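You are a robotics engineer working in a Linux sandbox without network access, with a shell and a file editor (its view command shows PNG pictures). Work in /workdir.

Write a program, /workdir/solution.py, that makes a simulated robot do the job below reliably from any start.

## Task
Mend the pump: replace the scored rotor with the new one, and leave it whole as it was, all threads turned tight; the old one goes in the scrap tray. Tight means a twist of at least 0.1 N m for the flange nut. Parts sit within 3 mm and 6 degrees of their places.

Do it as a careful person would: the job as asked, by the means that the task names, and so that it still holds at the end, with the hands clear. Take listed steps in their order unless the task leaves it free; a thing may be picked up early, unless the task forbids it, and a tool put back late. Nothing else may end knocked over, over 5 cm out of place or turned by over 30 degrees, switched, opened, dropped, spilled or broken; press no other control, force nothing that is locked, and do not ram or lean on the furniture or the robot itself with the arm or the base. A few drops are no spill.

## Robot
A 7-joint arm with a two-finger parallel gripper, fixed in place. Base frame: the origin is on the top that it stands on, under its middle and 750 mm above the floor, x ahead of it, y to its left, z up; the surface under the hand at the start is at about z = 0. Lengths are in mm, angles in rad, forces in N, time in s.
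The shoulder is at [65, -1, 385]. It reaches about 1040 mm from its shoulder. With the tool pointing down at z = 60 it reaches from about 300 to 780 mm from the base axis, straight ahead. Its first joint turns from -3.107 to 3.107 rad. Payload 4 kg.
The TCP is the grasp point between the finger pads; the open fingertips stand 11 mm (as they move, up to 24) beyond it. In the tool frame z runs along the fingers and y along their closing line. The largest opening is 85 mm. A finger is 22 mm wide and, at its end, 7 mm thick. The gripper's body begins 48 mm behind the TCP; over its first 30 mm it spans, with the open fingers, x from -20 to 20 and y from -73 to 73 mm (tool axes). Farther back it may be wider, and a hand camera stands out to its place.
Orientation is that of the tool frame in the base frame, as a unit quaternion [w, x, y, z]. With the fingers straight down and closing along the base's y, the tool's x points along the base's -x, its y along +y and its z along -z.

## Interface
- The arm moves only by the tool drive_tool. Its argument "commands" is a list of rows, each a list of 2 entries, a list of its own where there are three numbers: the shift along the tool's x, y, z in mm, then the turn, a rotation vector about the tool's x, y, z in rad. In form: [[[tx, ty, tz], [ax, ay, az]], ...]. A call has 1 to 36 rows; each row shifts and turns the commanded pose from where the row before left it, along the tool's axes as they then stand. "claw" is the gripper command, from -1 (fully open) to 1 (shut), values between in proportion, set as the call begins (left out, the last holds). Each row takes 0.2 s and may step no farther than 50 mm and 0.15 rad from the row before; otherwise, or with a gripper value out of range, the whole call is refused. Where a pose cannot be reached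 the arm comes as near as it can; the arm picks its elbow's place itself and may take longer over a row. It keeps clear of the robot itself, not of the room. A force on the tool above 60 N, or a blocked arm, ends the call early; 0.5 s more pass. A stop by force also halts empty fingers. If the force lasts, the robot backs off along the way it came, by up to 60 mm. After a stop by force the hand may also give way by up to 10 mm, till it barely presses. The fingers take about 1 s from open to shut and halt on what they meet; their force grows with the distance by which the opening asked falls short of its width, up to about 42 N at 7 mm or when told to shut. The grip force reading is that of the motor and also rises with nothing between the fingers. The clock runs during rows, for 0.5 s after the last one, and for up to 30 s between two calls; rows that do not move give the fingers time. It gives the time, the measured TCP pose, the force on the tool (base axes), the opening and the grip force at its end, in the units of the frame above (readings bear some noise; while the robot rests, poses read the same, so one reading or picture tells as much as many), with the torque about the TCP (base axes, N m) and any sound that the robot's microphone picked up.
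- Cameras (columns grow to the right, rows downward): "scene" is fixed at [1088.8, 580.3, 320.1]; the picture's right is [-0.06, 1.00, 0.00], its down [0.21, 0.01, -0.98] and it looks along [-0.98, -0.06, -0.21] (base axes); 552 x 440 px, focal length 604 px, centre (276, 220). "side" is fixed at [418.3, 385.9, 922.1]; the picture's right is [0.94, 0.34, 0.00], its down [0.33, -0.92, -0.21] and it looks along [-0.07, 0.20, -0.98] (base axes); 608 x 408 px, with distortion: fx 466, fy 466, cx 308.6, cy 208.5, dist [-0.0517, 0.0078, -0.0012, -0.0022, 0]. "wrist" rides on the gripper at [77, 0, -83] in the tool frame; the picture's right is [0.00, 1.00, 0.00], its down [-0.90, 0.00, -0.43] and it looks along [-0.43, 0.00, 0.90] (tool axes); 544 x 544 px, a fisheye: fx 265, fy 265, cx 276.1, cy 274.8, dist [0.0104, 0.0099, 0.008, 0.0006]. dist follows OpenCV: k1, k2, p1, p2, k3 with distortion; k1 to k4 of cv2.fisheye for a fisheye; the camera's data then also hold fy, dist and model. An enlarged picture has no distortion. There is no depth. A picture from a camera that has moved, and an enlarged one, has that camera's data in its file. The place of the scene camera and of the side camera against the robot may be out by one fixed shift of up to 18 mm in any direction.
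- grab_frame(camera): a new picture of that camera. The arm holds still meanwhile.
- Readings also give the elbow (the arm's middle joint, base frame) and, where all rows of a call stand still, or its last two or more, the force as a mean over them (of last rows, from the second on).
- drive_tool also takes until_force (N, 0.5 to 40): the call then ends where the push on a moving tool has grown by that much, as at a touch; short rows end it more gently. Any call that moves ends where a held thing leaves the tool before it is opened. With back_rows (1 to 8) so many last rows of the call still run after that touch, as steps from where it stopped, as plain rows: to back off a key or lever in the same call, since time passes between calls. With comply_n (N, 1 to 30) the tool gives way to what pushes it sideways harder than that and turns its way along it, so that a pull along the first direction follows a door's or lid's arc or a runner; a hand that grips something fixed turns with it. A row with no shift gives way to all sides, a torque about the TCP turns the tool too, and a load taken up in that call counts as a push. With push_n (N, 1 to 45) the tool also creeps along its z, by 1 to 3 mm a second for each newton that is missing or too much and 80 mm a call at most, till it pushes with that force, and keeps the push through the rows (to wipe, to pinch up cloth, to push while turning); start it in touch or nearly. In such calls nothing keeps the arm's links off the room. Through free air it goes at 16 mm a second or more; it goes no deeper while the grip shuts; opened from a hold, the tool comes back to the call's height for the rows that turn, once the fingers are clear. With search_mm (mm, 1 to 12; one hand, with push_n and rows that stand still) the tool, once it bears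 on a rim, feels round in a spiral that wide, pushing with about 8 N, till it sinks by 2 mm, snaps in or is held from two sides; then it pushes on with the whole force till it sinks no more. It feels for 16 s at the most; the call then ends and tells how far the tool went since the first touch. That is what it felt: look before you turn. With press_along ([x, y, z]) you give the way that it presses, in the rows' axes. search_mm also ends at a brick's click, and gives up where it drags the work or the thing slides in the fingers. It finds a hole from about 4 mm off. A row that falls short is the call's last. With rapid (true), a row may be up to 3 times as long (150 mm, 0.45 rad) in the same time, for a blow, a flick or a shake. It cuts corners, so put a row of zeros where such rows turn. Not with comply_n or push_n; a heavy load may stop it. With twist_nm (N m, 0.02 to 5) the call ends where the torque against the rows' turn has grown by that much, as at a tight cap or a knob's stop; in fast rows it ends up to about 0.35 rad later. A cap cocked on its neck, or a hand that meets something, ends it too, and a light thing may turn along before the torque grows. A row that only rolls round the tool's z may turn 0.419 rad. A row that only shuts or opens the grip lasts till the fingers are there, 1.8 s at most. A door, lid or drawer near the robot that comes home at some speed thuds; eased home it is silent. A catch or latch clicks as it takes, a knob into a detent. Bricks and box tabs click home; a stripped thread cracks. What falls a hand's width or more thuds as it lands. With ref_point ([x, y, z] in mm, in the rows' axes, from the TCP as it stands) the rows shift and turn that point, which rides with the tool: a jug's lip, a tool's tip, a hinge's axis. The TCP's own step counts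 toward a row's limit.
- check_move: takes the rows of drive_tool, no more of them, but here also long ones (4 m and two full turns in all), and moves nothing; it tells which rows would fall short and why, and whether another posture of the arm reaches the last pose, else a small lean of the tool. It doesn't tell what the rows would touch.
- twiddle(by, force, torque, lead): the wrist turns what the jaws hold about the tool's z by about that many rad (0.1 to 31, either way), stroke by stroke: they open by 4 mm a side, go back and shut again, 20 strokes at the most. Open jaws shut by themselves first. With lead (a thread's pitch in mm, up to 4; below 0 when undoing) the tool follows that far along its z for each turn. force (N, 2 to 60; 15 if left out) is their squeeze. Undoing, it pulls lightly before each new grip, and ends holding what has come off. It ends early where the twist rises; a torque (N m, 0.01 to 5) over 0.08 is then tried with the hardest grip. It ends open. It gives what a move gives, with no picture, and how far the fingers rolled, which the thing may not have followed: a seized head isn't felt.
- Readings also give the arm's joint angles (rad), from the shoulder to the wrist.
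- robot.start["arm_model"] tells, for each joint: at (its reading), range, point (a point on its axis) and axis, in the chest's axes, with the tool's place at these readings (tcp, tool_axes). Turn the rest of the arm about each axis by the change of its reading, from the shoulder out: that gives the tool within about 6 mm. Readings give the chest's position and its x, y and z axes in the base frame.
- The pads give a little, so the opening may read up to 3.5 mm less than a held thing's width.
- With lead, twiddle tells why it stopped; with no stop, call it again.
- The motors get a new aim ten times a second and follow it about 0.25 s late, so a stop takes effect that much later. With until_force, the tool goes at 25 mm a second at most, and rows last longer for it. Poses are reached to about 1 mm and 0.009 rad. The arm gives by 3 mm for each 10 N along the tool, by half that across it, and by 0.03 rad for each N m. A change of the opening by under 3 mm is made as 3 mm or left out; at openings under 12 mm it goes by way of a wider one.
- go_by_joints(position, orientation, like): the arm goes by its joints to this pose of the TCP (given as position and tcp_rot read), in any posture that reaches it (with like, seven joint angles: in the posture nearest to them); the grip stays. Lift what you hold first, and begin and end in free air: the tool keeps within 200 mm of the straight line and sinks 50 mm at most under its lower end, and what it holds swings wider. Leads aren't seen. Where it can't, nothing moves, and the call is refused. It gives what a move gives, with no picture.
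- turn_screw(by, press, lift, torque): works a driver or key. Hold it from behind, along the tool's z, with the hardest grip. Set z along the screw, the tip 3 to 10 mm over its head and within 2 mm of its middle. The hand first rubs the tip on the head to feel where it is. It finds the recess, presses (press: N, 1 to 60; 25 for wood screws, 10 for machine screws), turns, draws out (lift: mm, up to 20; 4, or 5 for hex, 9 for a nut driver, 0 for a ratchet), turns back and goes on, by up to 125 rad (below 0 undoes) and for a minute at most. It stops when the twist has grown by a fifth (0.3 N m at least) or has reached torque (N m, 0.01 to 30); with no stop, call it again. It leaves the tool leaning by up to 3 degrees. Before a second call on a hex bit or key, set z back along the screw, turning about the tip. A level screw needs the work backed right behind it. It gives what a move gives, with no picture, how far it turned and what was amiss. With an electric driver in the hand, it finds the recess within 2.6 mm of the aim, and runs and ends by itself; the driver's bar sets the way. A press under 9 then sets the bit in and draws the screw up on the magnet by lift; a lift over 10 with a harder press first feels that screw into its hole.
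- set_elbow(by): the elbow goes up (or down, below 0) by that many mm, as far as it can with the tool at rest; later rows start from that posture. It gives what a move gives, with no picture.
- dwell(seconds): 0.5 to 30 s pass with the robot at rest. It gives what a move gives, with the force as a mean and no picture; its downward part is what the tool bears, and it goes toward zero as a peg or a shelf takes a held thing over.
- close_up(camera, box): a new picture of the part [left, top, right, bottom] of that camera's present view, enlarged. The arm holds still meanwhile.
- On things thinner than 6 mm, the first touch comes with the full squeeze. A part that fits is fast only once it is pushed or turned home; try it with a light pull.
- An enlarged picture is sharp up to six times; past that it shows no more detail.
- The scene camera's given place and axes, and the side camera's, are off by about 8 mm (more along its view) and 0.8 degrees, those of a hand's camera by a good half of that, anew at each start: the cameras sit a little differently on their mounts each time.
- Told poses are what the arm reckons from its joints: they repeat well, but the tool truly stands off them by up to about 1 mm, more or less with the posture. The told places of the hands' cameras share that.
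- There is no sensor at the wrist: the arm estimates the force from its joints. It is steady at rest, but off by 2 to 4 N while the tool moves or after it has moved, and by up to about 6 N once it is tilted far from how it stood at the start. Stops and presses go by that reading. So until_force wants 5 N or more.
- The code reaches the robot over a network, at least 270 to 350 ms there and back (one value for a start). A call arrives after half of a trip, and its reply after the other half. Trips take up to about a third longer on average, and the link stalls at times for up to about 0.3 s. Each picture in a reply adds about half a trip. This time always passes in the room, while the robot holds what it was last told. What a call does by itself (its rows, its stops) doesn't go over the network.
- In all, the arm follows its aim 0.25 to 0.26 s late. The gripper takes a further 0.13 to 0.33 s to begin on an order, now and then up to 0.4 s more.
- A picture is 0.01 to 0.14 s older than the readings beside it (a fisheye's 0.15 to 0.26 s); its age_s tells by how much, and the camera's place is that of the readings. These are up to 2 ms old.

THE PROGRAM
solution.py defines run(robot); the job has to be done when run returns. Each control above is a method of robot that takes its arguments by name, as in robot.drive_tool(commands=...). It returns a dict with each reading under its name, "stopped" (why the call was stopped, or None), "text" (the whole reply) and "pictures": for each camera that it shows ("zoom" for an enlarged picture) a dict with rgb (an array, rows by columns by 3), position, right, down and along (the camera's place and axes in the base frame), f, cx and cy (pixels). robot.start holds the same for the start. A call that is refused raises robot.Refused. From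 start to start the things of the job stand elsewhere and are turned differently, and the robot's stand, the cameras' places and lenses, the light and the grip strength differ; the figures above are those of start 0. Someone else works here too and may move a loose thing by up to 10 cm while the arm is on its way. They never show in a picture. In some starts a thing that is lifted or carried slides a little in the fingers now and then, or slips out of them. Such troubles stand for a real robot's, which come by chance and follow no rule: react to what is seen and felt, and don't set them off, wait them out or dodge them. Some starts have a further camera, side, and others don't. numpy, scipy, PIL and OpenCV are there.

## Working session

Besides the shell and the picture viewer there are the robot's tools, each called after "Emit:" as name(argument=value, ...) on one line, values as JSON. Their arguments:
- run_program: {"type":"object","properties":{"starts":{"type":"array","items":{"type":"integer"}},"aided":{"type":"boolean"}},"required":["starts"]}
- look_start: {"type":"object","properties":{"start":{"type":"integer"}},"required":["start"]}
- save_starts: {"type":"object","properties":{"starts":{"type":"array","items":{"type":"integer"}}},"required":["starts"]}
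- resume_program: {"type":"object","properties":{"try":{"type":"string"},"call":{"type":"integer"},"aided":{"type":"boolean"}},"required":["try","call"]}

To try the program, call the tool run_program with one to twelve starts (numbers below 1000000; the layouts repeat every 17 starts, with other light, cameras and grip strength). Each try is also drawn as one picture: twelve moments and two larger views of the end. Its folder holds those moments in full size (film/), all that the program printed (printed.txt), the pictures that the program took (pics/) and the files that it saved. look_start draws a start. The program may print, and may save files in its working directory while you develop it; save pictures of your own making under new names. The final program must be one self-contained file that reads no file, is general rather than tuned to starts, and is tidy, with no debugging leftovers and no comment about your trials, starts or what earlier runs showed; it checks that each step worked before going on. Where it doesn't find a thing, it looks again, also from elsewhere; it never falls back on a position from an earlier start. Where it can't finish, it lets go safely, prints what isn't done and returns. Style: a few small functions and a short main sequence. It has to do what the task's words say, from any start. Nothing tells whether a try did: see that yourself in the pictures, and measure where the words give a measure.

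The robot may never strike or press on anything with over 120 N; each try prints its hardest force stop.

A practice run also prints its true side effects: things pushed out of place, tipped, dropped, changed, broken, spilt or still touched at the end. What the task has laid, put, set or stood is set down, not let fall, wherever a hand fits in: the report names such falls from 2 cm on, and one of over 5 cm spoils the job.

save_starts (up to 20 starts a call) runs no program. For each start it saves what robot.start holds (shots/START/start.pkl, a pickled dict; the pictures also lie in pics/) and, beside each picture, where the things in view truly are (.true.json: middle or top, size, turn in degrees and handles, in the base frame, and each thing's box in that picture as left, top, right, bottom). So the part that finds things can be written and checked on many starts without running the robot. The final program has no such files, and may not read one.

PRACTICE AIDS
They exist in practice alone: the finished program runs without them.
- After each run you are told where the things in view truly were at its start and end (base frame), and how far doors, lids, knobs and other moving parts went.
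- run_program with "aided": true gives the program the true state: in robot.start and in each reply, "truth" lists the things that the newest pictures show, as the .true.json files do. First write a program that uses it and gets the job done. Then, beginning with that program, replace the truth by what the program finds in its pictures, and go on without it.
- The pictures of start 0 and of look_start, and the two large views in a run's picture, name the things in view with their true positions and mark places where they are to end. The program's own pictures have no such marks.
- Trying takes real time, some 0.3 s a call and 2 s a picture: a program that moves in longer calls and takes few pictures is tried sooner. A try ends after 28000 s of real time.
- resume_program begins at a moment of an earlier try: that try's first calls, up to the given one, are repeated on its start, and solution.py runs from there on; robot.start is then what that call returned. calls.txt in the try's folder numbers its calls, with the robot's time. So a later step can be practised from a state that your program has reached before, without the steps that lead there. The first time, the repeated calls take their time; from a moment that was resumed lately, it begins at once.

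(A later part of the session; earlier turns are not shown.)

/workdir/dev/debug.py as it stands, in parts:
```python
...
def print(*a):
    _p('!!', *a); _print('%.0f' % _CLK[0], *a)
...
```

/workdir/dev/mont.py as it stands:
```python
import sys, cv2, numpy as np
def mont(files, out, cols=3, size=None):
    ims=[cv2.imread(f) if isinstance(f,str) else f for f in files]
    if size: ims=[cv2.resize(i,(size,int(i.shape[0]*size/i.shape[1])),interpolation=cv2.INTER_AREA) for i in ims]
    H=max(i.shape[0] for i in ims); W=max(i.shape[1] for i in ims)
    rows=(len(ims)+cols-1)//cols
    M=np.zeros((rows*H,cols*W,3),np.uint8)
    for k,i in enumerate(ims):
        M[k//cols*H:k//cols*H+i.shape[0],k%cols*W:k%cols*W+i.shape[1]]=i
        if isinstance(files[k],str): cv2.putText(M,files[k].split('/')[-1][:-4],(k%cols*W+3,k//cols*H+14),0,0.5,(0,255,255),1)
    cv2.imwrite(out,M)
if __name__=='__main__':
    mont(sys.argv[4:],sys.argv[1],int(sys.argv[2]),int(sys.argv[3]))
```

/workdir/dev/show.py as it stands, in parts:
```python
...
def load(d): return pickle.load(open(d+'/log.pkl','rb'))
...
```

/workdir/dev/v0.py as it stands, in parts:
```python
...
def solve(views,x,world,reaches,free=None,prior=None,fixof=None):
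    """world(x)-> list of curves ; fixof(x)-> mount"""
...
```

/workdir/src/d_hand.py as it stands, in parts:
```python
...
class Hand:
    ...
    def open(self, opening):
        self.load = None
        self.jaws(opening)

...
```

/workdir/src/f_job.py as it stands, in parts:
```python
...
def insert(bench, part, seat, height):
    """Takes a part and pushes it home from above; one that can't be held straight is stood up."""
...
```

```bash
cd /workdir; cat > /tmp/st.py <<'EOF'
import pickle,glob,json,numpy as np
from scipy.spatial.transform import Rotation as R
rows=[]
for d in glob.glob('shots/*'):
    s=pickle.load(open(d+'/start.pkl','rb')); n=int(d.split('/')[1])
    p=np.array(s['position']); q=s['tcp_rot']; M=R.from_quat(np.roll(q,-1)).as_matrix()
    pump=None
    for f in glob.glob(d+'/pics/*.true.json'):
        t=json.load(open(f)); t=t if isinstance(t,list) else t.get('things',t)
        for x in (t if isinstance(t,list) else []):
            if x.get('name')=='pump cover': pump=x.get('middle')
    rows.append((n%17,n,p.round().tolist(),round(np.degrees(np.arctan2(p[1],p[0]-65))),round(np.hypot(p[0]-65,p[1])),round(np.degrees(np.arctan2(M[1,0],M[0,0]))),s['joint angles'],s['elbow'],pump,s['chest position']))
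for r in sorted(rows): print(*r)
EOF
python3 /tmp/st.py
```

```text
0 0 [83.0, 453.0, 326.0] 88 453 180 [1.447, 0.417, -0.101, 1.597, 0.045, 1.127, 1.581] [86.0, 168.0, 769.9] None [-0.1, 0.0, 384.6]
0 2006 [397.0, 233.0, 315.0] 35 405 -180 [0.272, 0.372, -0.447, 1.752, 0.182, 1.058, 2.36] [207.0, 35.0, 777.9] None [-0.1, 0.0, 384.8]
0 3026 [9.0, 459.0, 363.0] 97 463 180 [1.632, 0.403, -0.066, 1.491, 0.026, 1.248, 1.44] [55.0, 165.1, 771.9] None [0.0, 0.1, 384.8]
1 1 [369.0, 269.0, 335.0] 41 406 180 [0.55, 0.323, -0.215, 1.717, 0.075, 1.108, 2.354] [176.2, 64.0, 784.1] None [0.1, -0.1, 384.8]
1 2007 [524.0, 146.0, 295.0] 18 481 180 [-0.168, 0.651, -0.792, 1.518, 0.487, 1.178, 2.431] [306.1, -49.0, 721.9] None [-0.2, 0.1, 384.8]
1 3010 [22.0, 459.0, 290.0] 95 461 180 [1.562, 0.476, -0.131, 1.634, 0.07, 1.035, 1.426] [67.0, 191.9, 759.0] None [-0.1, 0.0, 384.7]
1 3027 [-12.0, 442.0, 329.0] 100 449 180 [1.639, 0.407, -0.127, 1.607, 0.054, 1.133, 1.361] [53.9, 166.0, 772.1] None [0.1, -0.2, 384.8]
2 2 [310.0, 369.0, 353.0] 56 443 180 [0.901, 0.377, -0.101, 1.567, 0.04, 1.201, 2.131] [159.9, 117.1, 776.1] None [-0.0, -0.1, 384.7]
2 2008 [227.0, 506.0, 273.0] 72 531 180 [1.29, 0.639, 0.068, 1.395, -0.045, 1.112, 1.929] [135.1, 240.1, 722.0] None [-0.2, 0.1, 384.7]
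2 3011 [-43.0, 458.0, 275.0] 103 470 180 [1.691, 0.513, -0.148, 1.627, 0.086, 1.007, 1.276] [40.0, 205.1, 752.1] None [0.1, 0.1, 384.8]
2 3028 [127.0, 405.0, 265.0] 81 410 180 [1.271, 0.414, -0.182, 1.84, 0.093, 0.895, 1.646] [114.9, 159.0, 770.9] None [0.1, -0.0, 384.5]
3 3 [17.0, 444.0, 365.0] 96 447 180 [1.6, 0.367, -0.091, 1.541, 0.035, 1.234, 1.445] [61.1, 150.1, 778.0] None [-0.1, 0.1, 384.9]
3 2009 [318.0, 440.0, 294.0] 60 508 180 [0.942, 0.578, -0.155, 1.443, 0.093, 1.129, 2.03] [199.0, 182.1, 738.1] None [0.1, 0.2, 384.9]
3 3012 [418.0, 366.0, 289.0] 46 508 180 [0.709, 0.585, -0.138, 1.447, 0.084, 1.115, 2.281] [238.9, 145.9, 735.9] None [0.1, 0.1, 384.7]
4 4 [374.0, 394.0, 288.0] 52 501 180 [0.778, 0.574, -0.188, 1.477, 0.113, 1.103, 2.152] [226.1, 155.9, 738.9] None [-0.0, 0.1, 384.8]
4 2010 [202.0, 412.0, 266.0] 72 434 -180 [1.173, 0.456, -0.089, 1.758, 0.047, 0.93, 1.864] [135.9, 167.9, 762.9] None [0.0, -0.1, 384.8]
4 3013 [-48.0, 500.0, 294.0] 103 512 180 [1.696, 0.578, -0.14, 1.44, 0.086, 1.129, 1.292] [37.0, 227.9, 738.0] None [-0.1, 0.1, 384.8]
5 5 [45.0, 458.0, 258.0] 93 459 -180 [1.497, 0.513, -0.154, 1.691, 0.093, 0.942, 1.457] [81.0, 205.0, 752.1] None [-0.0, -0.1, 384.7]
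5 2011 [524.0, 143.0, 332.0] 17 481 180 [-0.192, 0.621, -0.836, 1.452, 0.468, 1.276, 2.454] [295.1, -53.1, 730.0] None [-0.0, -0.2, 384.9]
5 3014 [-13.0, 431.0, 264.0] 100 438 180 [1.613, 0.466, -0.176, 1.752, 0.098, 0.93, 1.314] [58.0, 188.1, 761.2] None [0.0, 0.1, 384.8]
6 6 [53.0, 535.0, 266.0] 91 535 180 [1.632, 0.651, 0.089, 1.396, -0.061, 1.096, 1.607] [50.0, 254.9, 719.1] None [-0.1, -0.1, 384.9]
6 3015 [-8.0, 433.0, 268.0] 100 439 -180 [1.62, 0.461, -0.145, 1.745, 0.079, 0.939, 1.344] [56.1, 185.7, 762.0] None [0.0, -0.1, 385.0]
7 7 [439.0, 186.0, 304.0] 26 418 -180 [0.005, 0.454, -0.641, 1.724, 0.304, 1.065, 2.396] [241.1, -6.0, 765.0] None [0.1, -0.1, 384.8]
7 3016 [318.0, 293.0, 262.0] 49 387 180 [0.723, 0.377, -0.159, 1.908, 0.077, 0.86, 2.222] [178.8, 98.0, 776.1] None [0.0, 0.1, 385.0]
8 8 [411.0, 188.0, 318.0] 29 394 180 [0.033, 0.372, -0.613, 1.777, 0.239, 1.068, 2.41] [209.9, -2.1, 777.9] None [-0.1, 0.0, 384.8]
8 824 [456.0, 267.0, 367.0] 34 473 180 [0.323, 0.468, -0.421, 1.422, 0.194, 1.292, 2.386] [240.1, 54.1, 760.9] None [-0.0, 0.1, 385.0]
8 3017 [491.0, 232.0, 358.0] 29 485 180 [0.204, 0.515, -0.471, 1.391, 0.234, 1.293, 2.454] [261.0, 34.8, 753.0] None [-0.0, -0.1, 384.9]
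9 9 [-61.0, 456.0, 325.0] 105 473 -180 [1.677, 0.468, -0.229, 1.532, 0.112, 1.154, 1.216] [45.7, 187.8, 761.0] None [-0.1, -0.0, 384.8]
9 3018 [214.0, 391.0, 264.0] 69 419 180 [1.114, 0.431, -0.11, 1.81, 0.058, 0.904, 1.892] [142.0, 154.9, 767.1] None [0.1, -0.1, 384.7]
10 10 [84.0, 449.0, 297.0] 88 449 180 [1.438, 0.443, -0.108, 1.662, 0.054, 1.04, 1.58] [89.0, 177.0, 765.0] None [0.0, 0.0, 384.7]
10 3019 [521.0, 156.0, 354.0] 19 482 180 [-0.155, 0.595, -0.826, 1.405, 0.44, 1.33, 2.454] [287.9, -43.1, 736.1] None [0.0, 0.0, 384.7]
11 11 [210.0, 485.0, 293.0] 73 507 180 [1.162, 0.574, -0.171, 1.454, 0.103, 1.121, 1.789] [156.1, 207.1, 738.8] None [-0.1, 0.2, 384.8]
11 3020 [247.0, 484.0, 293.0] 69 517 180 [1.201, 0.588, 0.003, 1.415, -0.002, 1.138, 1.943] [149.0, 216.1, 734.9] None [-0.1, -0.0, 384.8]
12 12 [151.0, 434.0, 298.0] 79 443 180 [1.276, 0.429, -0.122, 1.677, 0.059, 1.037, 1.726] [116.0, 164.9, 768.1] None [0.0, -0.1, 384.9]
12 3021 [-13.0, 460.0, 335.0] 100 466 180 [1.658, 0.436, -0.101, 1.538, 0.045, 1.169, 1.375] [50.0, 176.9, 766.8] None [-0.0, 0.0, 384.9]
13 13 [276.0, 468.0, 269.0] 66 513 180 [1.04, 0.616, -0.157, 1.463, 0.103, 1.07, 1.923] [187.0, 206.1, 729.0] None [-0.0, 0.1, 384.6]
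13 2002 [323.0, 349.0, 282.0] 54 434 180 [0.831, 0.44, -0.129, 1.724, 0.065, 0.983, 2.159] [184.2, 128.2, 766.0] None [-0.1, 0.1, 384.9]
13 3005 [-66.0, 455.0, 320.0] 106 473 180 [1.686, 0.475, -0.23, 1.538, 0.115, 1.143, 1.203] [43.0, 190.8, 759.9] None [-0.1, -0.0, 384.7]
13 3022 [52.0, 457.0, 293.0] 92 457 -180 [1.484, 0.464, -0.147, 1.641, 0.077, 1.04, 1.489] [82.1, 186.8, 761.1] None [-0.2, 0.0, 384.8]
14 14 [534.0, 200.0, 306.0] 23 509 180 [0.047, 0.648, -0.616, 1.398, 0.382, 1.215, 2.44] [311.1, 5.1, 722.8] None [-0.0, 0.1, 384.8]
14 2003 [511.0, 186.0, 354.0] 23 483 180 [-0.009, 0.553, -0.665, 1.405, 0.344, 1.3, 2.466] [278.0, -8.9, 744.9] None [0.0, 0.1, 384.8]
14 3023 [511.0, 38.0, 299.0] 5 447 180 [-0.545, 0.672, -1.044, 1.627, 0.613, 1.206, 2.51] [276.3, -141.0, 717.2] None [0.0, -0.1, 384.6]
15 15 [253.0, 335.0, 271.0] 61 385 180 [0.946, 0.356, -0.131, 1.906, 0.061, 0.883, 2.033] [150.0, 115.2, 779.1] None [-0.1, 0.0, 384.8]
15 2004 [441.0, 169.0, 267.0] 24 412 180 [-0.044, 0.504, -0.658, 1.803, 0.368, 0.96, 2.374] [259.0, -16.0, 755.1] None [-0.0, 0.0, 384.8]
15 3024 [337.0, 321.0, 343.0] 50 421 -180 [0.764, 0.34, -0.124, 1.658, 0.045, 1.147, 2.244] [164.0, 93.1, 781.9] None [-0.1, -0.1, 385.0]
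16 16 [136.0, 439.0, 318.0] 81 445 180 [1.309, 0.412, -0.127, 1.635, 0.058, 1.098, 1.688] [109.3, 160.9, 771.1] None [-0.2, 0.1, 384.7]
16 3025 [240.0, 494.0, 288.0] 71 524 180 [1.244, 0.607, 0.044, 1.396, -0.028, 1.136, 1.944] [142.2, 226.0, 729.9] None [-0.1, -0.0, 384.8]
```

View /workdir/shots/3010/pics/000_side.png

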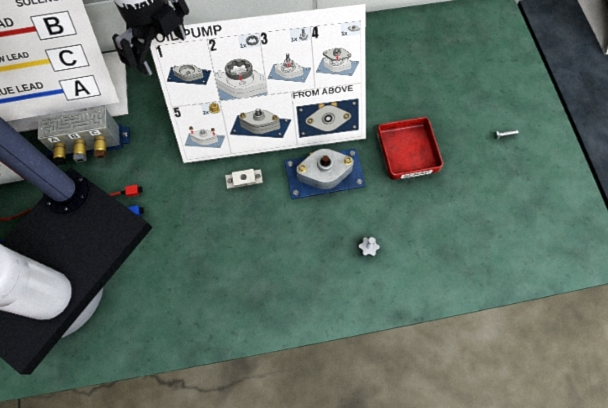

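View /workdir/shots/3010/pics/000_scene.png

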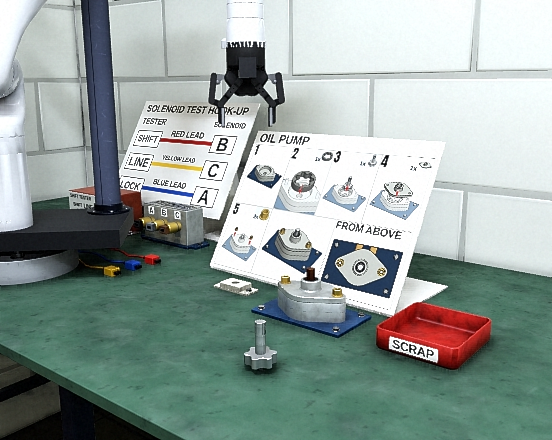

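```bash
cd /workdir; cat > /tmp/post.py <<'EOF'
import json,numpy as np,cv2,sys
sys.path.insert(0,'dev')
from mont import mont
def ray(f,px):
    c=json.load(open(f)); x=(px[0]-c['cx'])/c['f']; y=(px[1]-c['cy'])/c['f']
    d=np.array(c['along'])+x*np.array(c['right'])+y*np.array(c['down']); return np.array(c['position']),d/np.linalg.norm(d)
def tri(rs):
    A=sum(np.eye(3)-np.outer(d,d) for o,d in rs); b=sum((np.eye(3)-np.outer(d,d))@o for o,d in rs); return np.linalg.solve(A,b)
print(tri([ray('shots/3010/pics/000_scene.json',(109,209)),ray('shots/3010/pics/000_side.json',(65,187))]))
import glob
ims=[]
for n in (0,3011,3005,3013,3014,3015,3021,3022,3026,3027,9,6):
    im=cv2.imread(f'shots/{n}/pics/000_scene.png'); im=cv2.resize(im,(400,320)); cv2.putText(im,str(n),(5,20),0,0.7,(0,255,255),2); ims.append(im)
cv2.imwrite('/tmp/m.png',np.vstack([np.hstack(ims[i:i+4]) for i in (0,4,8)]))
EOF
python3 /tmp/post.py; grep -l "robot's body" runs/*/trace.txt; python3 - <<'EOF'
import pickle
s=pickle.load(open('/workdir/shots/3010/start.pkl','rb')); print(s['arm_model']); print(s.keys())
EOF
```

```text
[-48.60301647 180.3376333  112.37393729]
runs/015_start2/trace.txt
runs/018_start3/trace.txt
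runs/049_start3010/trace.txt
runs/049_start3011/trace.txt
{'at': [1.56277, 0.477, -0.13107, 1.63345, 0.06999, 1.0355, 1.42663], 'range': [[-3.05433, 3.05433], [-2.19911, 2.19911], [-3.05433, 3.05433], [0.03491, 2.53073], [-3.05433, 3.05433], [-2.04204, 2.04204], [-3.05433, 3.05433]], 'point': [[60.0, 0.0, -128.3], [65.4, 0.0, 0.0], [72.5, 96.5, 186.9], [67.0, 192.4, 374.2], [34.9, 369.1, 268.3], [21.6, 459.3, 214.3], [21.5, 459.3, 46.8]], 'axis': [[0.0, 0.0, 1.0], [-1.0, 0.0081, 0.0], [-0.0037, -0.4591, -0.8884], [-0.9923, -0.1082, 0.06], [0.1236, -0.8513, 0.5099], [-0.9896, -0.1438, -0.0001], [-0.0001, -0.0001, 1.0]], 'slides': [False, False, False, False, False, False, False], 'tcp': [21.5, 459.3, -95.2], 'tool_axes': [[-1.0, -0.0002, -0.0001], [-0.0002, 1.0, 0.0001], [0.0001, 0.0001, -1.0]]}
dict_keys(['stopped', 'text', 'clock', 'position', 'tcp_rot', 'force', 'moment', 'width', 'grip_force', 'joint angles', 'elbow', 'chest position', 'chest axes', 'pictures', 'arm_model'])
```

View /tmp/m.png

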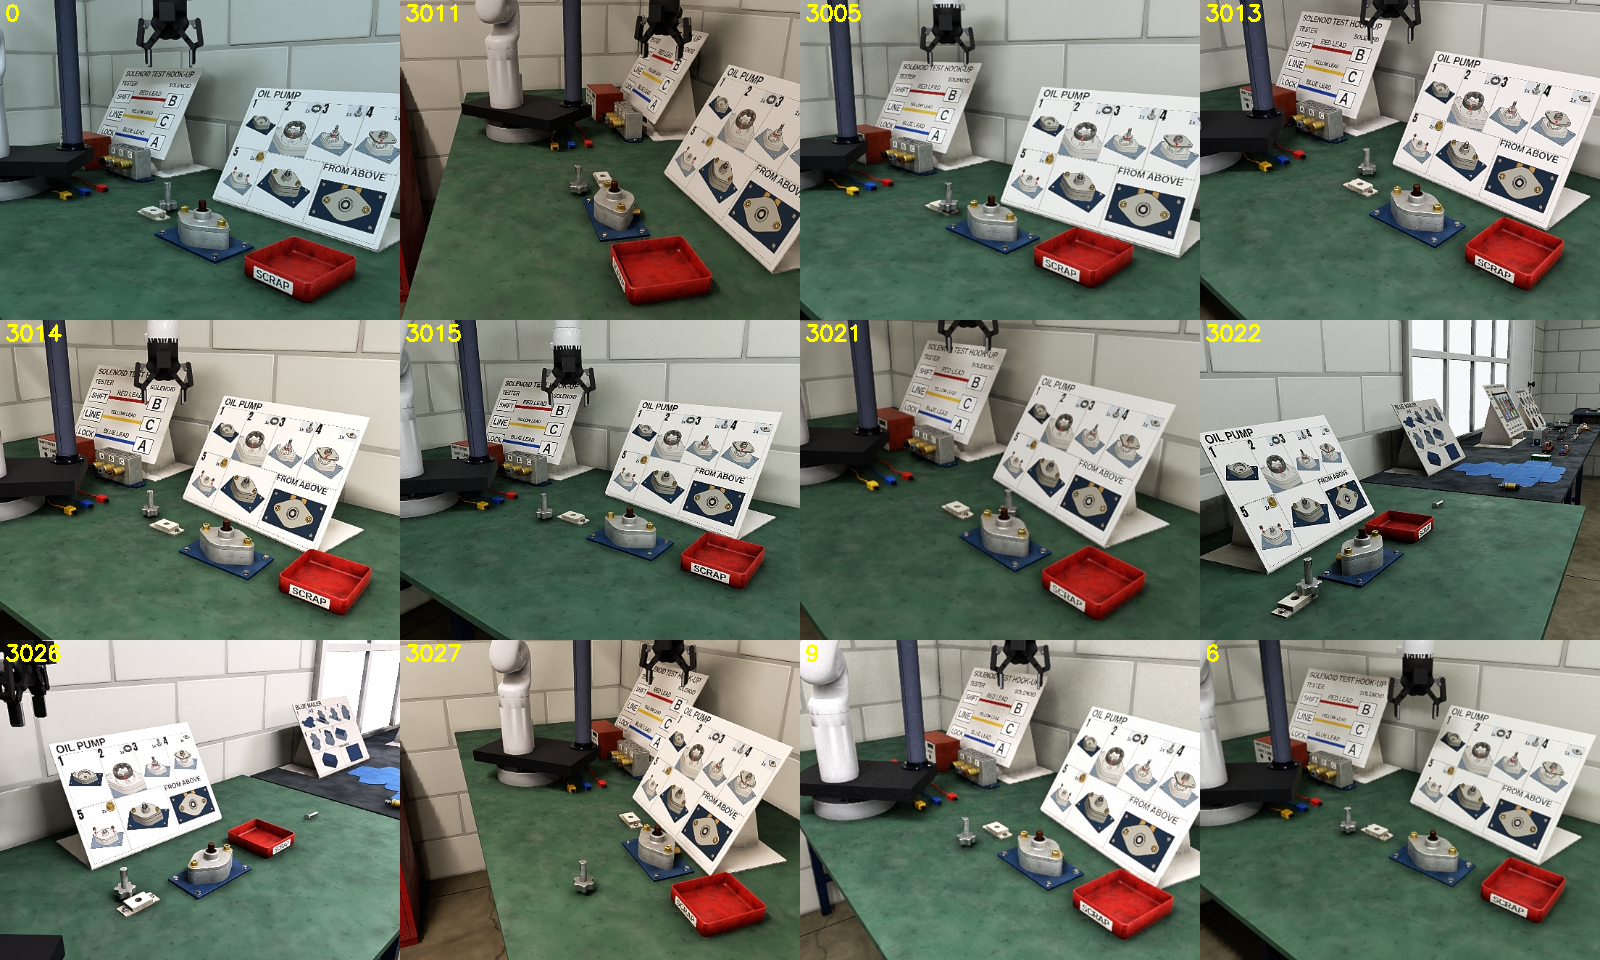

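```bash
cd /workdir; grep -B3 -A3 "robot's body" runs/015_start2/trace.txt runs/018_start3/trace.txt | cut -c1-260; grep -h "UNWIND" -B3 -A2 runs/049_start3004/trace.txt | cut -c1-200; for r in 1127 3001 3002 3003 3004 3005 3006 3007 3008 3009; do python3 - $r <<'EOF'
import sys,numpy as np
J=np.array([eval(l) for l in open(f'/workdir/runs/049_start{sys.argv[1]}/joints.txt')])
j1,j2=J[:,1],J[:,2]; r=420*np.sin(j2); e=np.c_[65+r*np.cos(j1),r*np.sin(j1)]
d=np.hypot(e[:,0]+49,e[:,1]-180); i=d.argmin()
print(sys.argv[1],'min',J[:,1:8].min(0),'max',J[:,1:8].max(0),'nearest',d.min().round(),J[i])
EOF
done
```

```text
runs/015_start2/trace.txt-86   see new rotor [36] n 240 [-121.8 -52.9 20.0 y-51.5 t31.4] 0.27 1s call 53
runs/015_start2/trace.txt-86   see new rotor [37] n 240 [-597.1 -246.2 12.2 y-174.0 t105.6] 0.29 1s call 54
runs/015_start2/trace.txt-86   see new rotor [38] n 240 [-516.7 -166.0 1.6 y153.7 t40.1] 0.53 1s call 55
runs/015_start2/trace.txt:94    call 56 [-433.2 -225.3 330.1 y-89.9 t0.3] F [0.3, -0.2, 0.3] w 85.3 0.0 None ["out of reach, approached as far as the arm can: row 10 (row 10: the arm would meet the robot's body; short by 20.0 mm and 0.0 rad)"]
runs/015_start2/trace.txt-94 !! Stopped: the arm fell short. Not done: find the new rotor and the tray, take off the nuts, take off the cover, scrap the scored rotor, fit the new rotor, fit the cover, tighten the nuts.
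--
runs/018_start3/trace.txt-1456    call 597 [-163.0 -148.6 135.1 y132.2 t29.5] F [-0.8, 2.3, 0.2] w 26.8 0.2 None ['out of reach, approached as far as the arm can: row 1 (row 1: joint 4, 7 at its end (1 is at the shoulder); short by 18.0 mm and 0.105 rad)']
runs/018_start3/trace.txt-1456 !! new rotor: the arm fell short
runs/018_start3/trace.txt-1456 !! Stopped: the new rotor did not get to its place. Not done: fit the new rotor, fit the cover, tighten the nuts.
runs/018_start3/trace.txt:1459    call 598 [-162.3 -148.4 210.1 y132.3 t29.5] F [0.2, 1.5, 0.9] w 26.8 0.0 None ["out of reach, approached as far as the arm can: row 3 (row 3: the arm would meet the robot's body; short by 9.0 mm and 0.0 rad)"]
runs/018_start3/trace.txt-1459 !! The hand is not clear: the arm fell short
995   shut 17.2 45.0 [0.4, 1.3, 0.6] [-52.1 -70.4 31.3 y-104.6 t1.3]
995  hold nut 1 [-5.3 -0.6 -21.0 y-30.0 t179.9] w 17.2 45.0 call 351
1009    call 356 [-1.1 -228.1 24.3 y-3.3 t66.4] F [-0.6, -1.6, 0.4] w 17.2 44.9 stopped in row 12: the force on the tool changed by as much as was asked; the commanded pose now lies on the row's line,
1024  UNWIND [0.574, 0.457, -0.129, 1.522, 0.059, 1.171, -1.501] call 361
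1036   see nut 1 [80, 81] n 74 [13.1 -232.7 7.6 y1.4 t102.3] 0.82 cpu 102 call 369
1065   see nut 1 [82, 83] n 8 [13.0 -232.6 7.4 y-19.6 t102.9] 0.92 cpu 103 call 375
--
1080   shut 14.8 45.0 [-1.3, 2.3, -1.0] [26.3 -232.6 25.7 y2.1 t0.1]
1080  hold nut 1 [-13.3 0.4 -18.3 y-21.7 t102.9] w 14.8 45.0 call 382
1092    call 387 [-70.5 -188.4 25.4 y0.9 t65.7] F [-1.1, -3.5, -0.8] w 14.8 44.6 stopped in row 10: the force on the tool changed by as much as was asked; the commanded pose now lies on the row's line
1117  UNWIND [0.574, 0.447, -0.129, 1.539, 0.058, 1.154, -1.506] call 391
1128   see nut 1 [85, 86] n 74 [-60.4 -188.5 -0.5 y-2.5 t0.2] 0.73 cpu 127 call 399
1159   see nut 1 [87, 88] n 8 [-60.3 -188.2 -1.4 y-3.1 t0.4] 0.86 cpu 127 call 405
1127 min [ 0.66  0.21 -0.96  0.92 -0.78 -0.16 -2.95] max [1.71 1.26 0.84 2.15 1.03 1.53 2.84] nearest 107.0 [ 2.73e+02  1.71e+00  6.50e-01  3.80e-01  2.04e+00 -4.70e-01  5.30e-01
 -2.30e+00  1.10e+02  3.89e+02  1.35e+02]
3001 min [ 0.75  0.22 -0.98  1.05 -0.78 -0.24 -2.9 ] max [1.75 1.23 0.83 2.13 1.07 1.52 2.81] nearest 81.0 [ 3.40e+01  1.75e+00  5.30e-01  7.00e-01  1.51e+00 -3.60e-01  1.23e+00
 -1.78e+00  1.83e+02  4.67e+02  3.30e+02]
3002 min [ 0.56  0.35 -0.95  0.71 -0.91 -0.21 -2.89] max [1.62 1.24 0.91 1.99 1.03 1.64 2.88] nearest 117.0 [ 34.     1.62   0.6    0.91   1.49  -0.48   1.29  -1.44 290.   431.
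 330.  ]
3003 min [-0.04  0.26 -0.94  0.45 -0.96 -0.39 -2.98] max [1.38 1.26 0.87 2.22 1.09 1.67 2.77] nearest 146.0 [ 4.60e+01  1.38e+00  3.70e-01  5.60e-01  1.70e+00 -2.20e-01  1.13e+00
 -2.33e+00  2.96e+02  3.53e+02  3.30e+02]
3004 min [ 0.03  0.45 -1.13  0.55 -2.49 -1.64 -2.92] max [1.61 1.87 1.57 2.45 0.9  1.63 2.84] nearest 161.0 [ 3.40e+01  1.48e+00  6.80e-01  6.60e-01  1.24e+00 -4.10e-01  1.35e+00
 -1.64e+00  2.89e+02  5.02e+02  3.30e+02]
3005 min [ 0.74  0.44 -0.84  0.53 -0.68 -0.02 -2.92] max [1.69 1.33 0.66 1.76 0.9  1.6  2.84] nearest 92.0 [ 0.00e+00  1.69e+00  4.80e-01 -2.30e-01  1.54e+00  1.20e-01  1.14e+00
  1.20e+00 -6.60e+01  4.55e+02  3.20e+02]
3006 min [-0.47  0.3  -1.1   0.48 -1.03 -0.47 -2.97] max [1.18 1.18 0.89 2.29 1.14 1.67 2.81] nearest 187.0 [ 3.90e+01  1.08e+00  3.20e-01  1.50e-01  1.74e+00 -5.00e-02  1.09e+00
 -2.48e+00  2.92e+02  3.39e+02  3.30e+02]
3007 min [-0.07  0.48 -0.73  0.22 -0.71  0.03 -3.06] max [0.94 1.39 0.78 1.73 0.77 1.65 2.82] nearest 248.0 [ 3.90e+01  8.30e-01  4.80e-01  3.80e-01  1.50e+00 -1.90e-01  1.19e+00
 -2.00e+00  4.62e+02  2.68e+02  3.29e+02]
3008 min [ 0.83  0.5  -0.86  0.4  -0.8  -0.04 -2.91] max [1.72 1.31 0.77 1.79 0.92 1.68 2.81] nearest 115.0 [ 4.70e+01  1.72e+00  7.00e-01  7.40e-01  1.24e+00 -4.60e-01  1.37e+00
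 -1.80e+00  1.84e+02  5.37e+02  3.30e+02]
3009 min [ 0.67  0.36 -0.94  0.9  -0.77 -0.16 -2.96] max [1.68 1.26 0.88 1.93 1.01 1.55 2.82] nearest 109.0 [ 34.     1.68   0.63   0.88   1.42  -0.5    1.32  -1.55 254.   467.
 330.  ]
```

```bash
cd /workdir; cat > solution.py <<'EOF'
import numpy as np
def show(tag, r):
    print(tag, r.get('position'), r.get('joint angles'), r.get('elbow'), r.get('stopped'), [l for l in r['text'].split('\n') if 'reach' in l or 'body' in l][:1])
def run(robot):
    s = robot.start; show('start', s)
    up = 380 - s['position'][2]
    n = int(up / 40) + 1
    print(robot.check_move(commands=[[[0, 0, -up / n], [0, 0, 0]]] * n)['text'][:300])
    n = int(up / 8) + 1
    r = robot.drive_tool(commands=[[[0, 0, -up / n], [0, 0, 0]]] * n); show('slow', r)
    if r['stopped']:
        j = list(r['joint angles']); j[0] -= 0.4; j[2] -= 0.6; j[4] += 0.3
        p = list(r['position']); p[2] = 380
        try: show('joints', robot.go_by_joints(position=p, orientation=r['tcp_rot'], like=j))
        except robot.Refused as e: print('refused', e)
EOF
```

```text
(no output)
```

Emit:
run_program(starts=[3010,3011,3013,3014,3015,3021,3022,3027,9,6], aided=true)

```text
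start 3010: the program ran to its end; ended at 5 s after 3 calls; force stops 0; side effects: none; picture: runs/051_start3010/film.png
truly, at the start (base frame, mm): new rotor middle [500.0, 443.0, 33.0], turned 1.0 degrees; pump cover middle [325.0, 537.0, 49.0], turned 45.0 degrees; flange nut middle [290.0, 502.0, 51.0], turned 45.0 degrees; flange nut middle [361.0, 573.0, 51.0], turned 45.0 degrees; scored rotor middle [325.0, 537.0, 46.0], turned 45.0 degrees; pump scrap top [452.0, 693.0, 4.0], turned 45.0 degrees; leaflet middle [135.0, 592.0, 133.0], turned 43.0 degrees; red flat connector middle [-3.0, 258.0, 8.0], turned -45.0 degrees; blue flat connector middle [32.0, 223.0, 8.0], turned -45.0 degrees; yellow flat connector middle [67.0, 188.0, 8.0], turned -45.0 degrees; hook-up chart middle [-363.0, 321.0, 158.0], turned 45.0 degrees
truly, at the end (base frame, mm): new rotor middle [500.0, 443.0, 33.0], turned 1.0 degrees; pump cover middle [325.0, 537.0, 49.0], turned 45.0 degrees; flange nut middle [290.0, 502.0, 51.0], turned 45.0 degrees; flange nut middle [361.0, 573.0, 51.0], turned 45.0 degrees; scored rotor middle [325.0, 537.0, 46.0], turned 45.0 degrees; pump scrap top [452.0, 693.0, 4.0], turned 45.0 degrees; leaflet middle [135.0, 592.0, 133.0], turned 43.0 degrees; red flat connector middle [-3.0, 258.0, 8.0], turned -45.0 degrees; blue flat connector middle [32.0, 223.0, 8.0], turned -45.0 degrees
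start [21.5, 459.3, 289.7] [1.562, 0.476, -0.131, 1.634, 0.07, 1.035, 1.426] [67.0, 191.9, 759.0] None []
every row is in reach
slow [21.7, 459.2, 356.0] [1.524, 0.414, -0.188, 1.508, 0.08, 1.227, 1.419] [72.9, 166.8, 771.0] stopped in row 11: the arm was blocked (arm near the robot's body); the commanded pose is now the measured one ["stopped in row 11: the arm was blocked (arm near the robot's body); the commanded pose is now the measured one"]
joints [21.6, 459.3, 380.2] [1.269, 0.45, -0.592, 1.443, 0.253, 1.323, 1.265] [120.1, 170.0, 765.0] None []

start 3011: the program ran to its end; ended at 4 s after 3 calls; force stops 0; side effects: none; picture: runs/051_start3011/film.png
truly, at the start (base frame, mm): new rotor middle [272.0, 414.0, 33.0], turned -110.0 degrees; pump cover middle [325.0, 537.0, 49.0], turned 45.0 degrees; flange nut middle [290.0, 502.0, 51.0], turned 45.0 degrees; flange nut middle [361.0, 573.0, 51.0], turned 45.0 degrees; scored rotor middle [325.0, 537.0, 46.0], turned 45.0 degrees; pump scrap top [452.0, 693.0, 4.0], turned 45.0 degrees; red flat connector middle [-3.0, 258.0, 8.0], turned -45.0 degrees; blue flat connector middle [32.0, 223.0, 8.0], turned -45.0 degrees; hook-up chart middle [-363.0, 321.0, 158.0], turned 45.0 degrees; yellow flat connector middle [67.0, 188.0, 8.0], turned -45.0 degrees; leaflet middle [137.0, 753.0, 133.0], turned 48.0 degrees
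truly, at the end (base frame, mm): new rotor middle [272.0, 414.0, 33.0], turned -110.0 degrees; pump cover middle [325.0, 537.0, 49.0], turned 45.0 degrees; flange nut middle [290.0, 502.0, 51.0], turned 45.0 degrees; flange nut middle [361.0, 573.0, 51.0], turned 45.0 degrees; scored rotor middle [325.0, 537.0, 46.0], turned 45.0 degrees; pump scrap top [452.0, 693.0, 4.0], turned 45.0 degrees; red flat connector middle [-3.0, 258.0, 8.0], turned -45.0 degrees; hook-up chart middle [-363.0, 321.0, 158.0], turned 45.0 degrees; blue flat connector middle [32.0, 223.0, 8.0], turned -45.0 degrees
start [-43.2, 457.8, 274.9] [1.691, 0.513, -0.148, 1.627, 0.086, 1.007, 1.276] [40.0, 205.1, 752.1] None []
every row is in reach
slow [-43.1, 457.8, 275.0] [1.691, 0.513, -0.148, 1.627, 0.087, 1.007, 1.274] [41.1, 205.0, 752.0] stopped in row 2: the arm was blocked (arm near the robot's body); the commanded pose is now the measured one ["stopped in row 2: the arm was blocked (arm near the robot's body); the commanded pose is now the measured one"]
joints [-42.9, 457.8, 380.0] [1.428, 0.466, -0.572, 1.417, 0.255, 1.332, 1.131] [93.1, 183.0, 762.1] None []

start 3013: the program ran to its end; ended at 3 s after 2 calls; force stops 0; side effects: none; picture: runs/051_start3013/film.png
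truly, at the start (base frame, mm): new rotor middle [110.0, 438.0, 33.0], turned 69.0 degrees; pump cover middle [325.0, 537.0, 49.0], turned 45.0 degrees; flange nut middle [290.0, 502.0, 51.0], turned 45.0 degrees; flange nut middle [361.0, 573.0, 51.0], turned 45.0 degrees; scored rotor middle [325.0, 537.0, 46.0], turned 45.0 degrees; pump scrap top [452.0, 693.0, 4.0], turned 45.0 degrees; leaflet middle [149.0, 712.0, 133.0], turned 42.0 degrees; red flat connector middle [-3.0, 258.0, 8.0], turned -45.0 degrees; hook-up chart middle [-363.0, 321.0, 158.0], turned 45.0 degrees; blue flat connector middle [32.0, 223.0, 8.0], turned -45.0 degrees; yellow flat connector middle [67.0, 188.0, 8.0], turned -45.0 degrees
truly, at the end (base frame, mm): new rotor middle [110.0, 438.0, 33.0], turned 69.0 degrees; pump cover middle [325.0, 537.0, 49.0], turned 45.0 degrees; flange nut middle [290.0, 502.0, 51.0], turned 45.0 degrees; flange nut middle [361.0, 573.0, 51.0], turned 45.0 degrees; scored rotor middle [325.0, 537.0, 46.0], turned 45.0 degrees; pump scrap top [452.0, 693.0, 4.0], turned 45.0 degrees; leaflet middle [149.0, 712.0, 133.0], turned 42.0 degrees; red flat connector middle [-3.0, 258.0, 8.0], turned -45.0 degrees
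start [-48.3, 499.6, 294.4] [1.696, 0.578, -0.14, 1.44, 0.086, 1.129, 1.292] [37.0, 227.9, 738.0] None []
every row is in reach
slow [-48.5, 499.3, 380.6] [1.635, 0.518, -0.253, 1.265, 0.127, 1.372, 1.26] [51.9, 207.2, 751.0] None []

start 3014: the program ran to its end; ended at 4 s after 2 calls; force stops 0; side effects: none; picture: runs/051_start3014/film.png
truly, at the start (base frame, mm): new rotor middle [110.0, 388.0, 33.0], turned -45.0 degrees; pump cover middle [325.0, 537.0, 49.0], turned 45.0 degrees; flange nut middle [290.0, 502.0, 51.0], turned 45.0 degrees; flange nut middle [361.0, 573.0, 51.0], turned 45.0 degrees; scored rotor middle [325.0, 537.0, 46.0], turned 45.0 degrees; pump scrap top [452.0, 693.0, 4.0], turned 45.0 degrees; red flat connector middle [-3.0, 258.0, 8.0], turned -45.0 degrees; leaflet middle [123.0, 673.0, 133.0], turned 35.0 degrees; blue flat connector middle [32.0, 223.0, 8.0], turned -45.0 degrees; yellow flat connector middle [67.0, 188.0, 8.0], turned -45.0 degrees; hook-up chart middle [-363.0, 321.0, 158.0], turned 45.0 degrees
truly, at the end (base frame, mm): new rotor middle [110.0, 388.0, 33.0], turned -45.0 degrees; pump cover middle [325.0, 537.0, 49.0], turned 45.0 degrees; flange nut middle [290.0, 502.0, 51.0], turned 45.0 degrees; flange nut middle [361.0, 573.0, 51.0], turned 45.0 degrees; scored rotor middle [325.0, 537.0, 46.0], turned 45.0 degrees; pump scrap top [452.0, 693.0, 4.0], turned 45.0 degrees; leaflet middle [123.0, 673.0, 133.0], turned 35.0 degrees; red flat connector middle [-3.0, 258.0, 8.0], turned -45.0 degrees; blue flat connector middle [32.0, 223.0, 8.0], turned -45.0 degrees
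start [-13.3, 430.9, 264.5] [1.613, 0.466, -0.176, 1.752, 0.098, 0.93, 1.314] [58.0, 188.1, 761.2] None []
every row is in reach
slow [-13.5, 431.0, 379.8] [1.442, 0.365, -0.417, 1.531, 0.15, 1.278, 1.262] [85.1, 145.0, 778.9] None []

start 3015: the program ran to its end; ended at 5 s after 2 calls; force stops 0; side effects: none; picture: runs/051_start3015/film.png
truly, at the start (base frame, mm): new rotor middle [169.0, 354.0, 33.0], turned -97.0 degrees; pump cover middle [325.0, 537.0, 49.0], turned 45.0 degrees; flange nut middle [290.0, 502.0, 51.0], turned 45.0 degrees; flange nut middle [361.0, 573.0, 51.0], turned 45.0 degrees; scored rotor middle [325.0, 537.0, 46.0], turned 45.0 degrees; pump scrap top [453.0, 693.0, 4.0], turned 45.0 degrees; red flat connector middle [-3.0, 258.0, 8.0], turned -45.0 degrees; blue flat connector middle [32.0, 223.0, 8.0], turned -45.0 degrees; yellow flat connector middle [68.0, 188.0, 8.0], turned -45.0 degrees; leaflet middle [130.0, 728.0, 133.0], turned 34.0 degrees; hook-up chart middle [-363.0, 321.0, 158.0], turned 45.0 degrees
truly, at the end (base frame, mm): new rotor middle [169.0, 354.0, 33.0], turned -97.0 degrees; pump cover middle [325.0, 537.0, 49.0], turned 45.0 degrees; flange nut middle [290.0, 502.0, 51.0], turned 45.0 degrees; flange nut middle [361.0, 573.0, 51.0], turned 45.0 degrees; scored rotor middle [325.0, 537.0, 46.0], turned 45.0 degrees; pump scrap top [453.0, 693.0, 4.0], turned 45.0 degrees; red flat connector middle [-3.0, 258.0, 8.0], turned -45.0 degrees; blue flat connector middle [32.0, 223.0, 8.0], turned -45.0 degrees; leaflet middle [130.0, 728.0, 133.0], turned 34.0 degrees
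start [-7.5, 433.2, 267.8] [1.62, 0.461, -0.145, 1.745, 0.079, 0.939, 1.344] [56.1, 185.7, 762.0] None []
every row is in reach
slow [-7.4, 432.7, 379.7] [1.438, 0.363, -0.405, 1.529, 0.147, 1.278, 1.279] [85.1, 144.9, 779.0] None []

start 3021: the program ran to its end; ended at 3 s after 2 calls; force stops 0; side effects: none; picture: runs/051_start3021/film.png
truly, at the start (base frame, mm): new rotor middle [240.0, 575.0, 33.0], turned 82.0 degrees; pump cover middle [361.0, 573.0, 49.0], turned 45.0 degrees; flange nut middle [325.0, 537.0, 51.0], turned 45.0 degrees; flange nut middle [396.0, 608.0, 51.0], turned 45.0 degrees; scored rotor middle [361.0, 573.0, 46.0], turned 45.0 degrees; pump scrap top [488.0, 728.0, 4.0], turned 45.0 degrees; red flat connector middle [32.0, 294.0, 8.0], turned -45.0 degrees; leaflet middle [130.0, 724.0, 133.0], turned 35.0 degrees; blue flat connector middle [67.0, 258.0, 8.0], turned -45.0 degrees; hook-up chart middle [-328.0, 356.0, 158.0], turned 45.0 degrees; yellow flat connector middle [103.0, 223.0, 8.0], turned -45.0 degrees
truly, at the end (base frame, mm): new rotor middle [240.0, 575.0, 33.0], turned 82.0 degrees; pump cover middle [361.0, 573.0, 49.0], turned 45.0 degrees; flange nut middle [325.0, 537.0, 51.0], turned 45.0 degrees; flange nut middle [396.0, 608.0, 51.0], turned 45.0 degrees; scored rotor middle [361.0, 573.0, 46.0], turned 45.0 degrees; pump scrap top [488.0, 728.0, 4.0], turned 45.0 degrees; red flat connector middle [32.0, 294.0, 8.0], turned -45.0 degrees; leaflet middle [130.0, 724.0, 133.0], turned 35.0 degrees; hook-up chart middle [-328.0, 356.0, 158.0], turned 45.0 degrees; blue flat connector middle [67.0, 258.0, 8.0], turned -45.0 degrees
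start [-13.3, 459.7, 334.6] [1.658, 0.436, -0.101, 1.538, 0.045, 1.169, 1.375] [50.0, 176.9, 766.8] None []
every row is in reach
slow [-13.4, 459.4, 380.7] [1.543, 0.414, -0.276, 1.436, 0.113, 1.307, 1.314] [69.8, 167.0, 770.9] None []

start 3022: the program ran to its end; ended at 3 s after 2 calls; force stops 0; side effects: none; picture: runs/051_start3022/film.png
truly, at the start (base frame, mm): new rotor middle [245.0, 479.0, 37.0], turned 149.0 degrees; pump cover middle [361.0, 573.0, 49.0], turned 45.0 degrees; flange nut middle [325.0, 537.0, 51.0], turned 45.0 degrees; flange nut middle [396.0, 608.0, 51.0], turned 45.0 degrees; scored rotor middle [361.0, 573.0, 46.0], turned 45.0 degrees; pump scrap top [488.0, 728.0, 4.0], turned 45.0 degrees; red flat connector middle [32.0, 294.0, 8.0], turned -45.0 degrees; blue flat connector middle [67.0, 258.0, 8.0], turned -45.0 degrees; yellow flat connector middle [103.0, 223.0, 8.0], turned -45.0 degrees; hook-up chart middle [-328.0, 356.0, 158.0], turned 45.0 degrees
truly, at the end (base frame, mm): new rotor middle [245.0, 479.0, 37.0], turned 149.0 degrees; pump cover middle [361.0, 573.0, 49.0], turned 45.0 degrees; flange nut middle [325.0, 537.0, 51.0], turned 45.0 degrees; flange nut middle [396.0, 608.0, 51.0], turned 45.0 degrees; scored rotor middle [361.0, 573.0, 46.0], turned 45.0 degrees; pump scrap top [488.0, 728.0, 4.0], turned 45.0 degrees; red flat connector middle [32.0, 294.0, 8.0], turned -45.0 degrees; blue flat connector middle [67.0, 258.0, 8.0], turned -45.0 degrees; yellow flat connector middle [103.0, 223.0, 8.0], turned -45.0 degrees
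start [52.4, 457.1, 293.4] [1.484, 0.464, -0.147, 1.641, 0.077, 1.04, 1.489] [82.1, 186.8, 761.1] None []
every row is in reach
slow [52.3, 456.5, 380.3] [1.466, 0.384, -0.175, 1.471, 0.068, 1.292, 1.496] [82.1, 154.9, 774.9] None []

start 3027: the program ran to its end; ended at 3 s after 2 calls; force stops 0; side effects: none; picture: runs/051_start3027/film.png
truly, at the start (base frame, mm): new rotor middle [500.0, 443.0, 33.0], turned 1.0 degrees; pump cover middle [325.0, 537.0, 49.0], turned 45.0 degrees; flange nut middle [290.0, 502.0, 51.0], turned 45.0 degrees; flange nut middle [361.0, 573.0, 51.0], turned 45.0 degrees; scored rotor middle [325.0, 537.0, 46.0], turned 45.0 degrees; pump scrap top [452.0, 693.0, 4.0], turned 45.0 degrees; leaflet middle [135.0, 592.0, 133.0], turned 43.0 degrees; red flat connector middle [-3.0, 258.0, 8.0], turned -45.0 degrees; blue flat connector middle [32.0, 223.0, 8.0], turned -45.0 degrees; yellow flat connector middle [67.0, 188.0, 8.0], turned -45.0 degrees; hook-up chart middle [-363.0, 321.0, 158.0], turned 45.0 degrees
truly, at the end (base frame, mm): new rotor middle [500.0, 443.0, 33.0], turned 1.0 degrees; pump cover middle [325.0, 537.0, 49.0], turned 45.0 degrees; flange nut middle [290.0, 502.0, 51.0], turned 45.0 degrees; flange nut middle [361.0, 573.0, 51.0], turned 45.0 degrees; scored rotor middle [325.0, 537.0, 46.0], turned 45.0 degrees; pump scrap top [452.0, 693.0, 4.0], turned 45.0 degrees; leaflet middle [135.0, 592.0, 133.0], turned 43.0 degrees; red flat connector middle [-3.0, 258.0, 8.0], turned -45.0 degrees; blue flat connector middle [32.0, 223.0, 8.0], turned -45.0 degrees
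start [-11.6, 442.2, 328.7] [1.639, 0.407, -0.127, 1.607, 0.054, 1.133, 1.361] [53.9, 166.0, 772.1] None []
every row is in reach
slow [-11.4, 441.9, 380.2] [1.628, 0.361, -0.141, 1.501, 0.052, 1.283, 1.365] [57.1, 148.0, 778.8] None []

start 9: the program ran to its end; ended at 3 s after 2 calls; force stops 0; side effects: none; picture: runs/051_start9/film.png
truly, at the start (base frame, mm): new rotor middle [189.0, 367.0, 33.0], turned 4.0 degrees; pump cover middle [255.0, 537.0, 49.0], turned 45.0 degrees; flange nut middle [219.0, 502.0, 51.0], turned 45.0 degrees; flange nut middle [290.0, 573.0, 51.0], turned 45.0 degrees; scored rotor middle [255.0, 537.0, 46.0], turned 45.0 degrees; pump scrap top [382.0, 693.0, 4.0], turned 45.0 degrees; red flat connector middle [-74.0, 258.0, 8.0], turned -45.0 degrees; leaflet middle [88.0, 716.0, 133.0], turned 35.0 degrees; blue flat connector middle [-39.0, 223.0, 8.0], turned -45.0 degrees; yellow flat connector middle [-3.0, 188.0, 8.0], turned -45.0 degrees; hook-up chart middle [-434.0, 321.0, 158.0], turned 45.0 degrees
truly, at the end (base frame, mm): new rotor middle [189.0, 367.0, 33.0], turned 4.0 degrees; pump cover middle [255.0, 537.0, 49.0], turned 45.0 degrees; flange nut middle [219.0, 502.0, 51.0], turned 45.0 degrees; flange nut middle [290.0, 573.0, 51.0], turned 45.0 degrees; scored rotor middle [255.0, 537.0, 46.0], turned 45.0 degrees; pump scrap top [382.0, 693.0, 4.0], turned 45.0 degrees; leaflet middle [88.0, 716.0, 133.0], turned 35.0 degrees; red flat connector middle [-74.0, 258.0, 8.0], turned -45.0 degrees; blue flat connector middle [-39.0, 223.0, 8.0], turned -45.0 degrees
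start [-60.9, 455.6, 324.7] [1.677, 0.468, -0.229, 1.532, 0.112, 1.154, 1.216] [45.7, 187.8, 761.0] None []
every row is in reach
slow [-61.4, 455.2, 380.0] [1.669, 0.424, -0.246, 1.417, 0.103, 1.312, 1.223] [48.9, 170.9, 769.0] None []

start 6: the program ran to its end; ended at 4 s after 2 calls; force stops 0; side effects: none; picture: runs/051_start6/film.png
truly, at the start (base frame, mm): new rotor middle [169.0, 354.0, 33.0], turned -97.0 degrees; pump cover middle [325.0, 537.0, 49.0], turned 45.0 degrees; flange nut middle [290.0, 502.0, 51.0], turned 45.0 degrees; flange nut middle [361.0, 573.0, 51.0], turned 45.0 degrees; scored rotor middle [325.0, 537.0, 46.0], turned 45.0 degrees; pump scrap top [452.0, 693.0, 4.0], turned 45.0 degrees; leaflet middle [130.0, 729.0, 133.0], turned 34.0 degrees; red flat connector middle [-3.0, 258.0, 8.0], turned -45.0 degrees; blue flat connector middle [32.0, 223.0, 8.0], turned -45.0 degrees; yellow flat connector middle [67.0, 188.0, 8.0], turned -45.0 degrees
truly, at the end (base frame, mm): new rotor middle [169.0, 354.0, 33.0], turned -97.0 degrees; pump cover middle [325.0, 537.0, 49.0], turned 45.0 degrees; flange nut middle [290.0, 502.0, 51.0], turned 45.0 degrees; flange nut middle [361.0, 573.0, 51.0], turned 45.0 degrees; scored rotor middle [325.0, 537.0, 46.0], turned 45.0 degrees; pump scrap top [452.0, 693.0, 4.0], turned 45.0 degrees; leaflet middle [130.0, 729.0, 133.0], turned 34.0 degrees
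start [53.3, 535.3, 265.8] [1.632, 0.651, 0.089, 1.396, -0.061, 1.096, 1.607] [50.0, 254.9, 719.1] None []
every row is in reach
slow [53.4, 534.8, 380.0] [1.614, 0.56, 0.065, 1.176, -0.035, 1.405, 1.587] [56.0, 224.0, 740.8] None []
```

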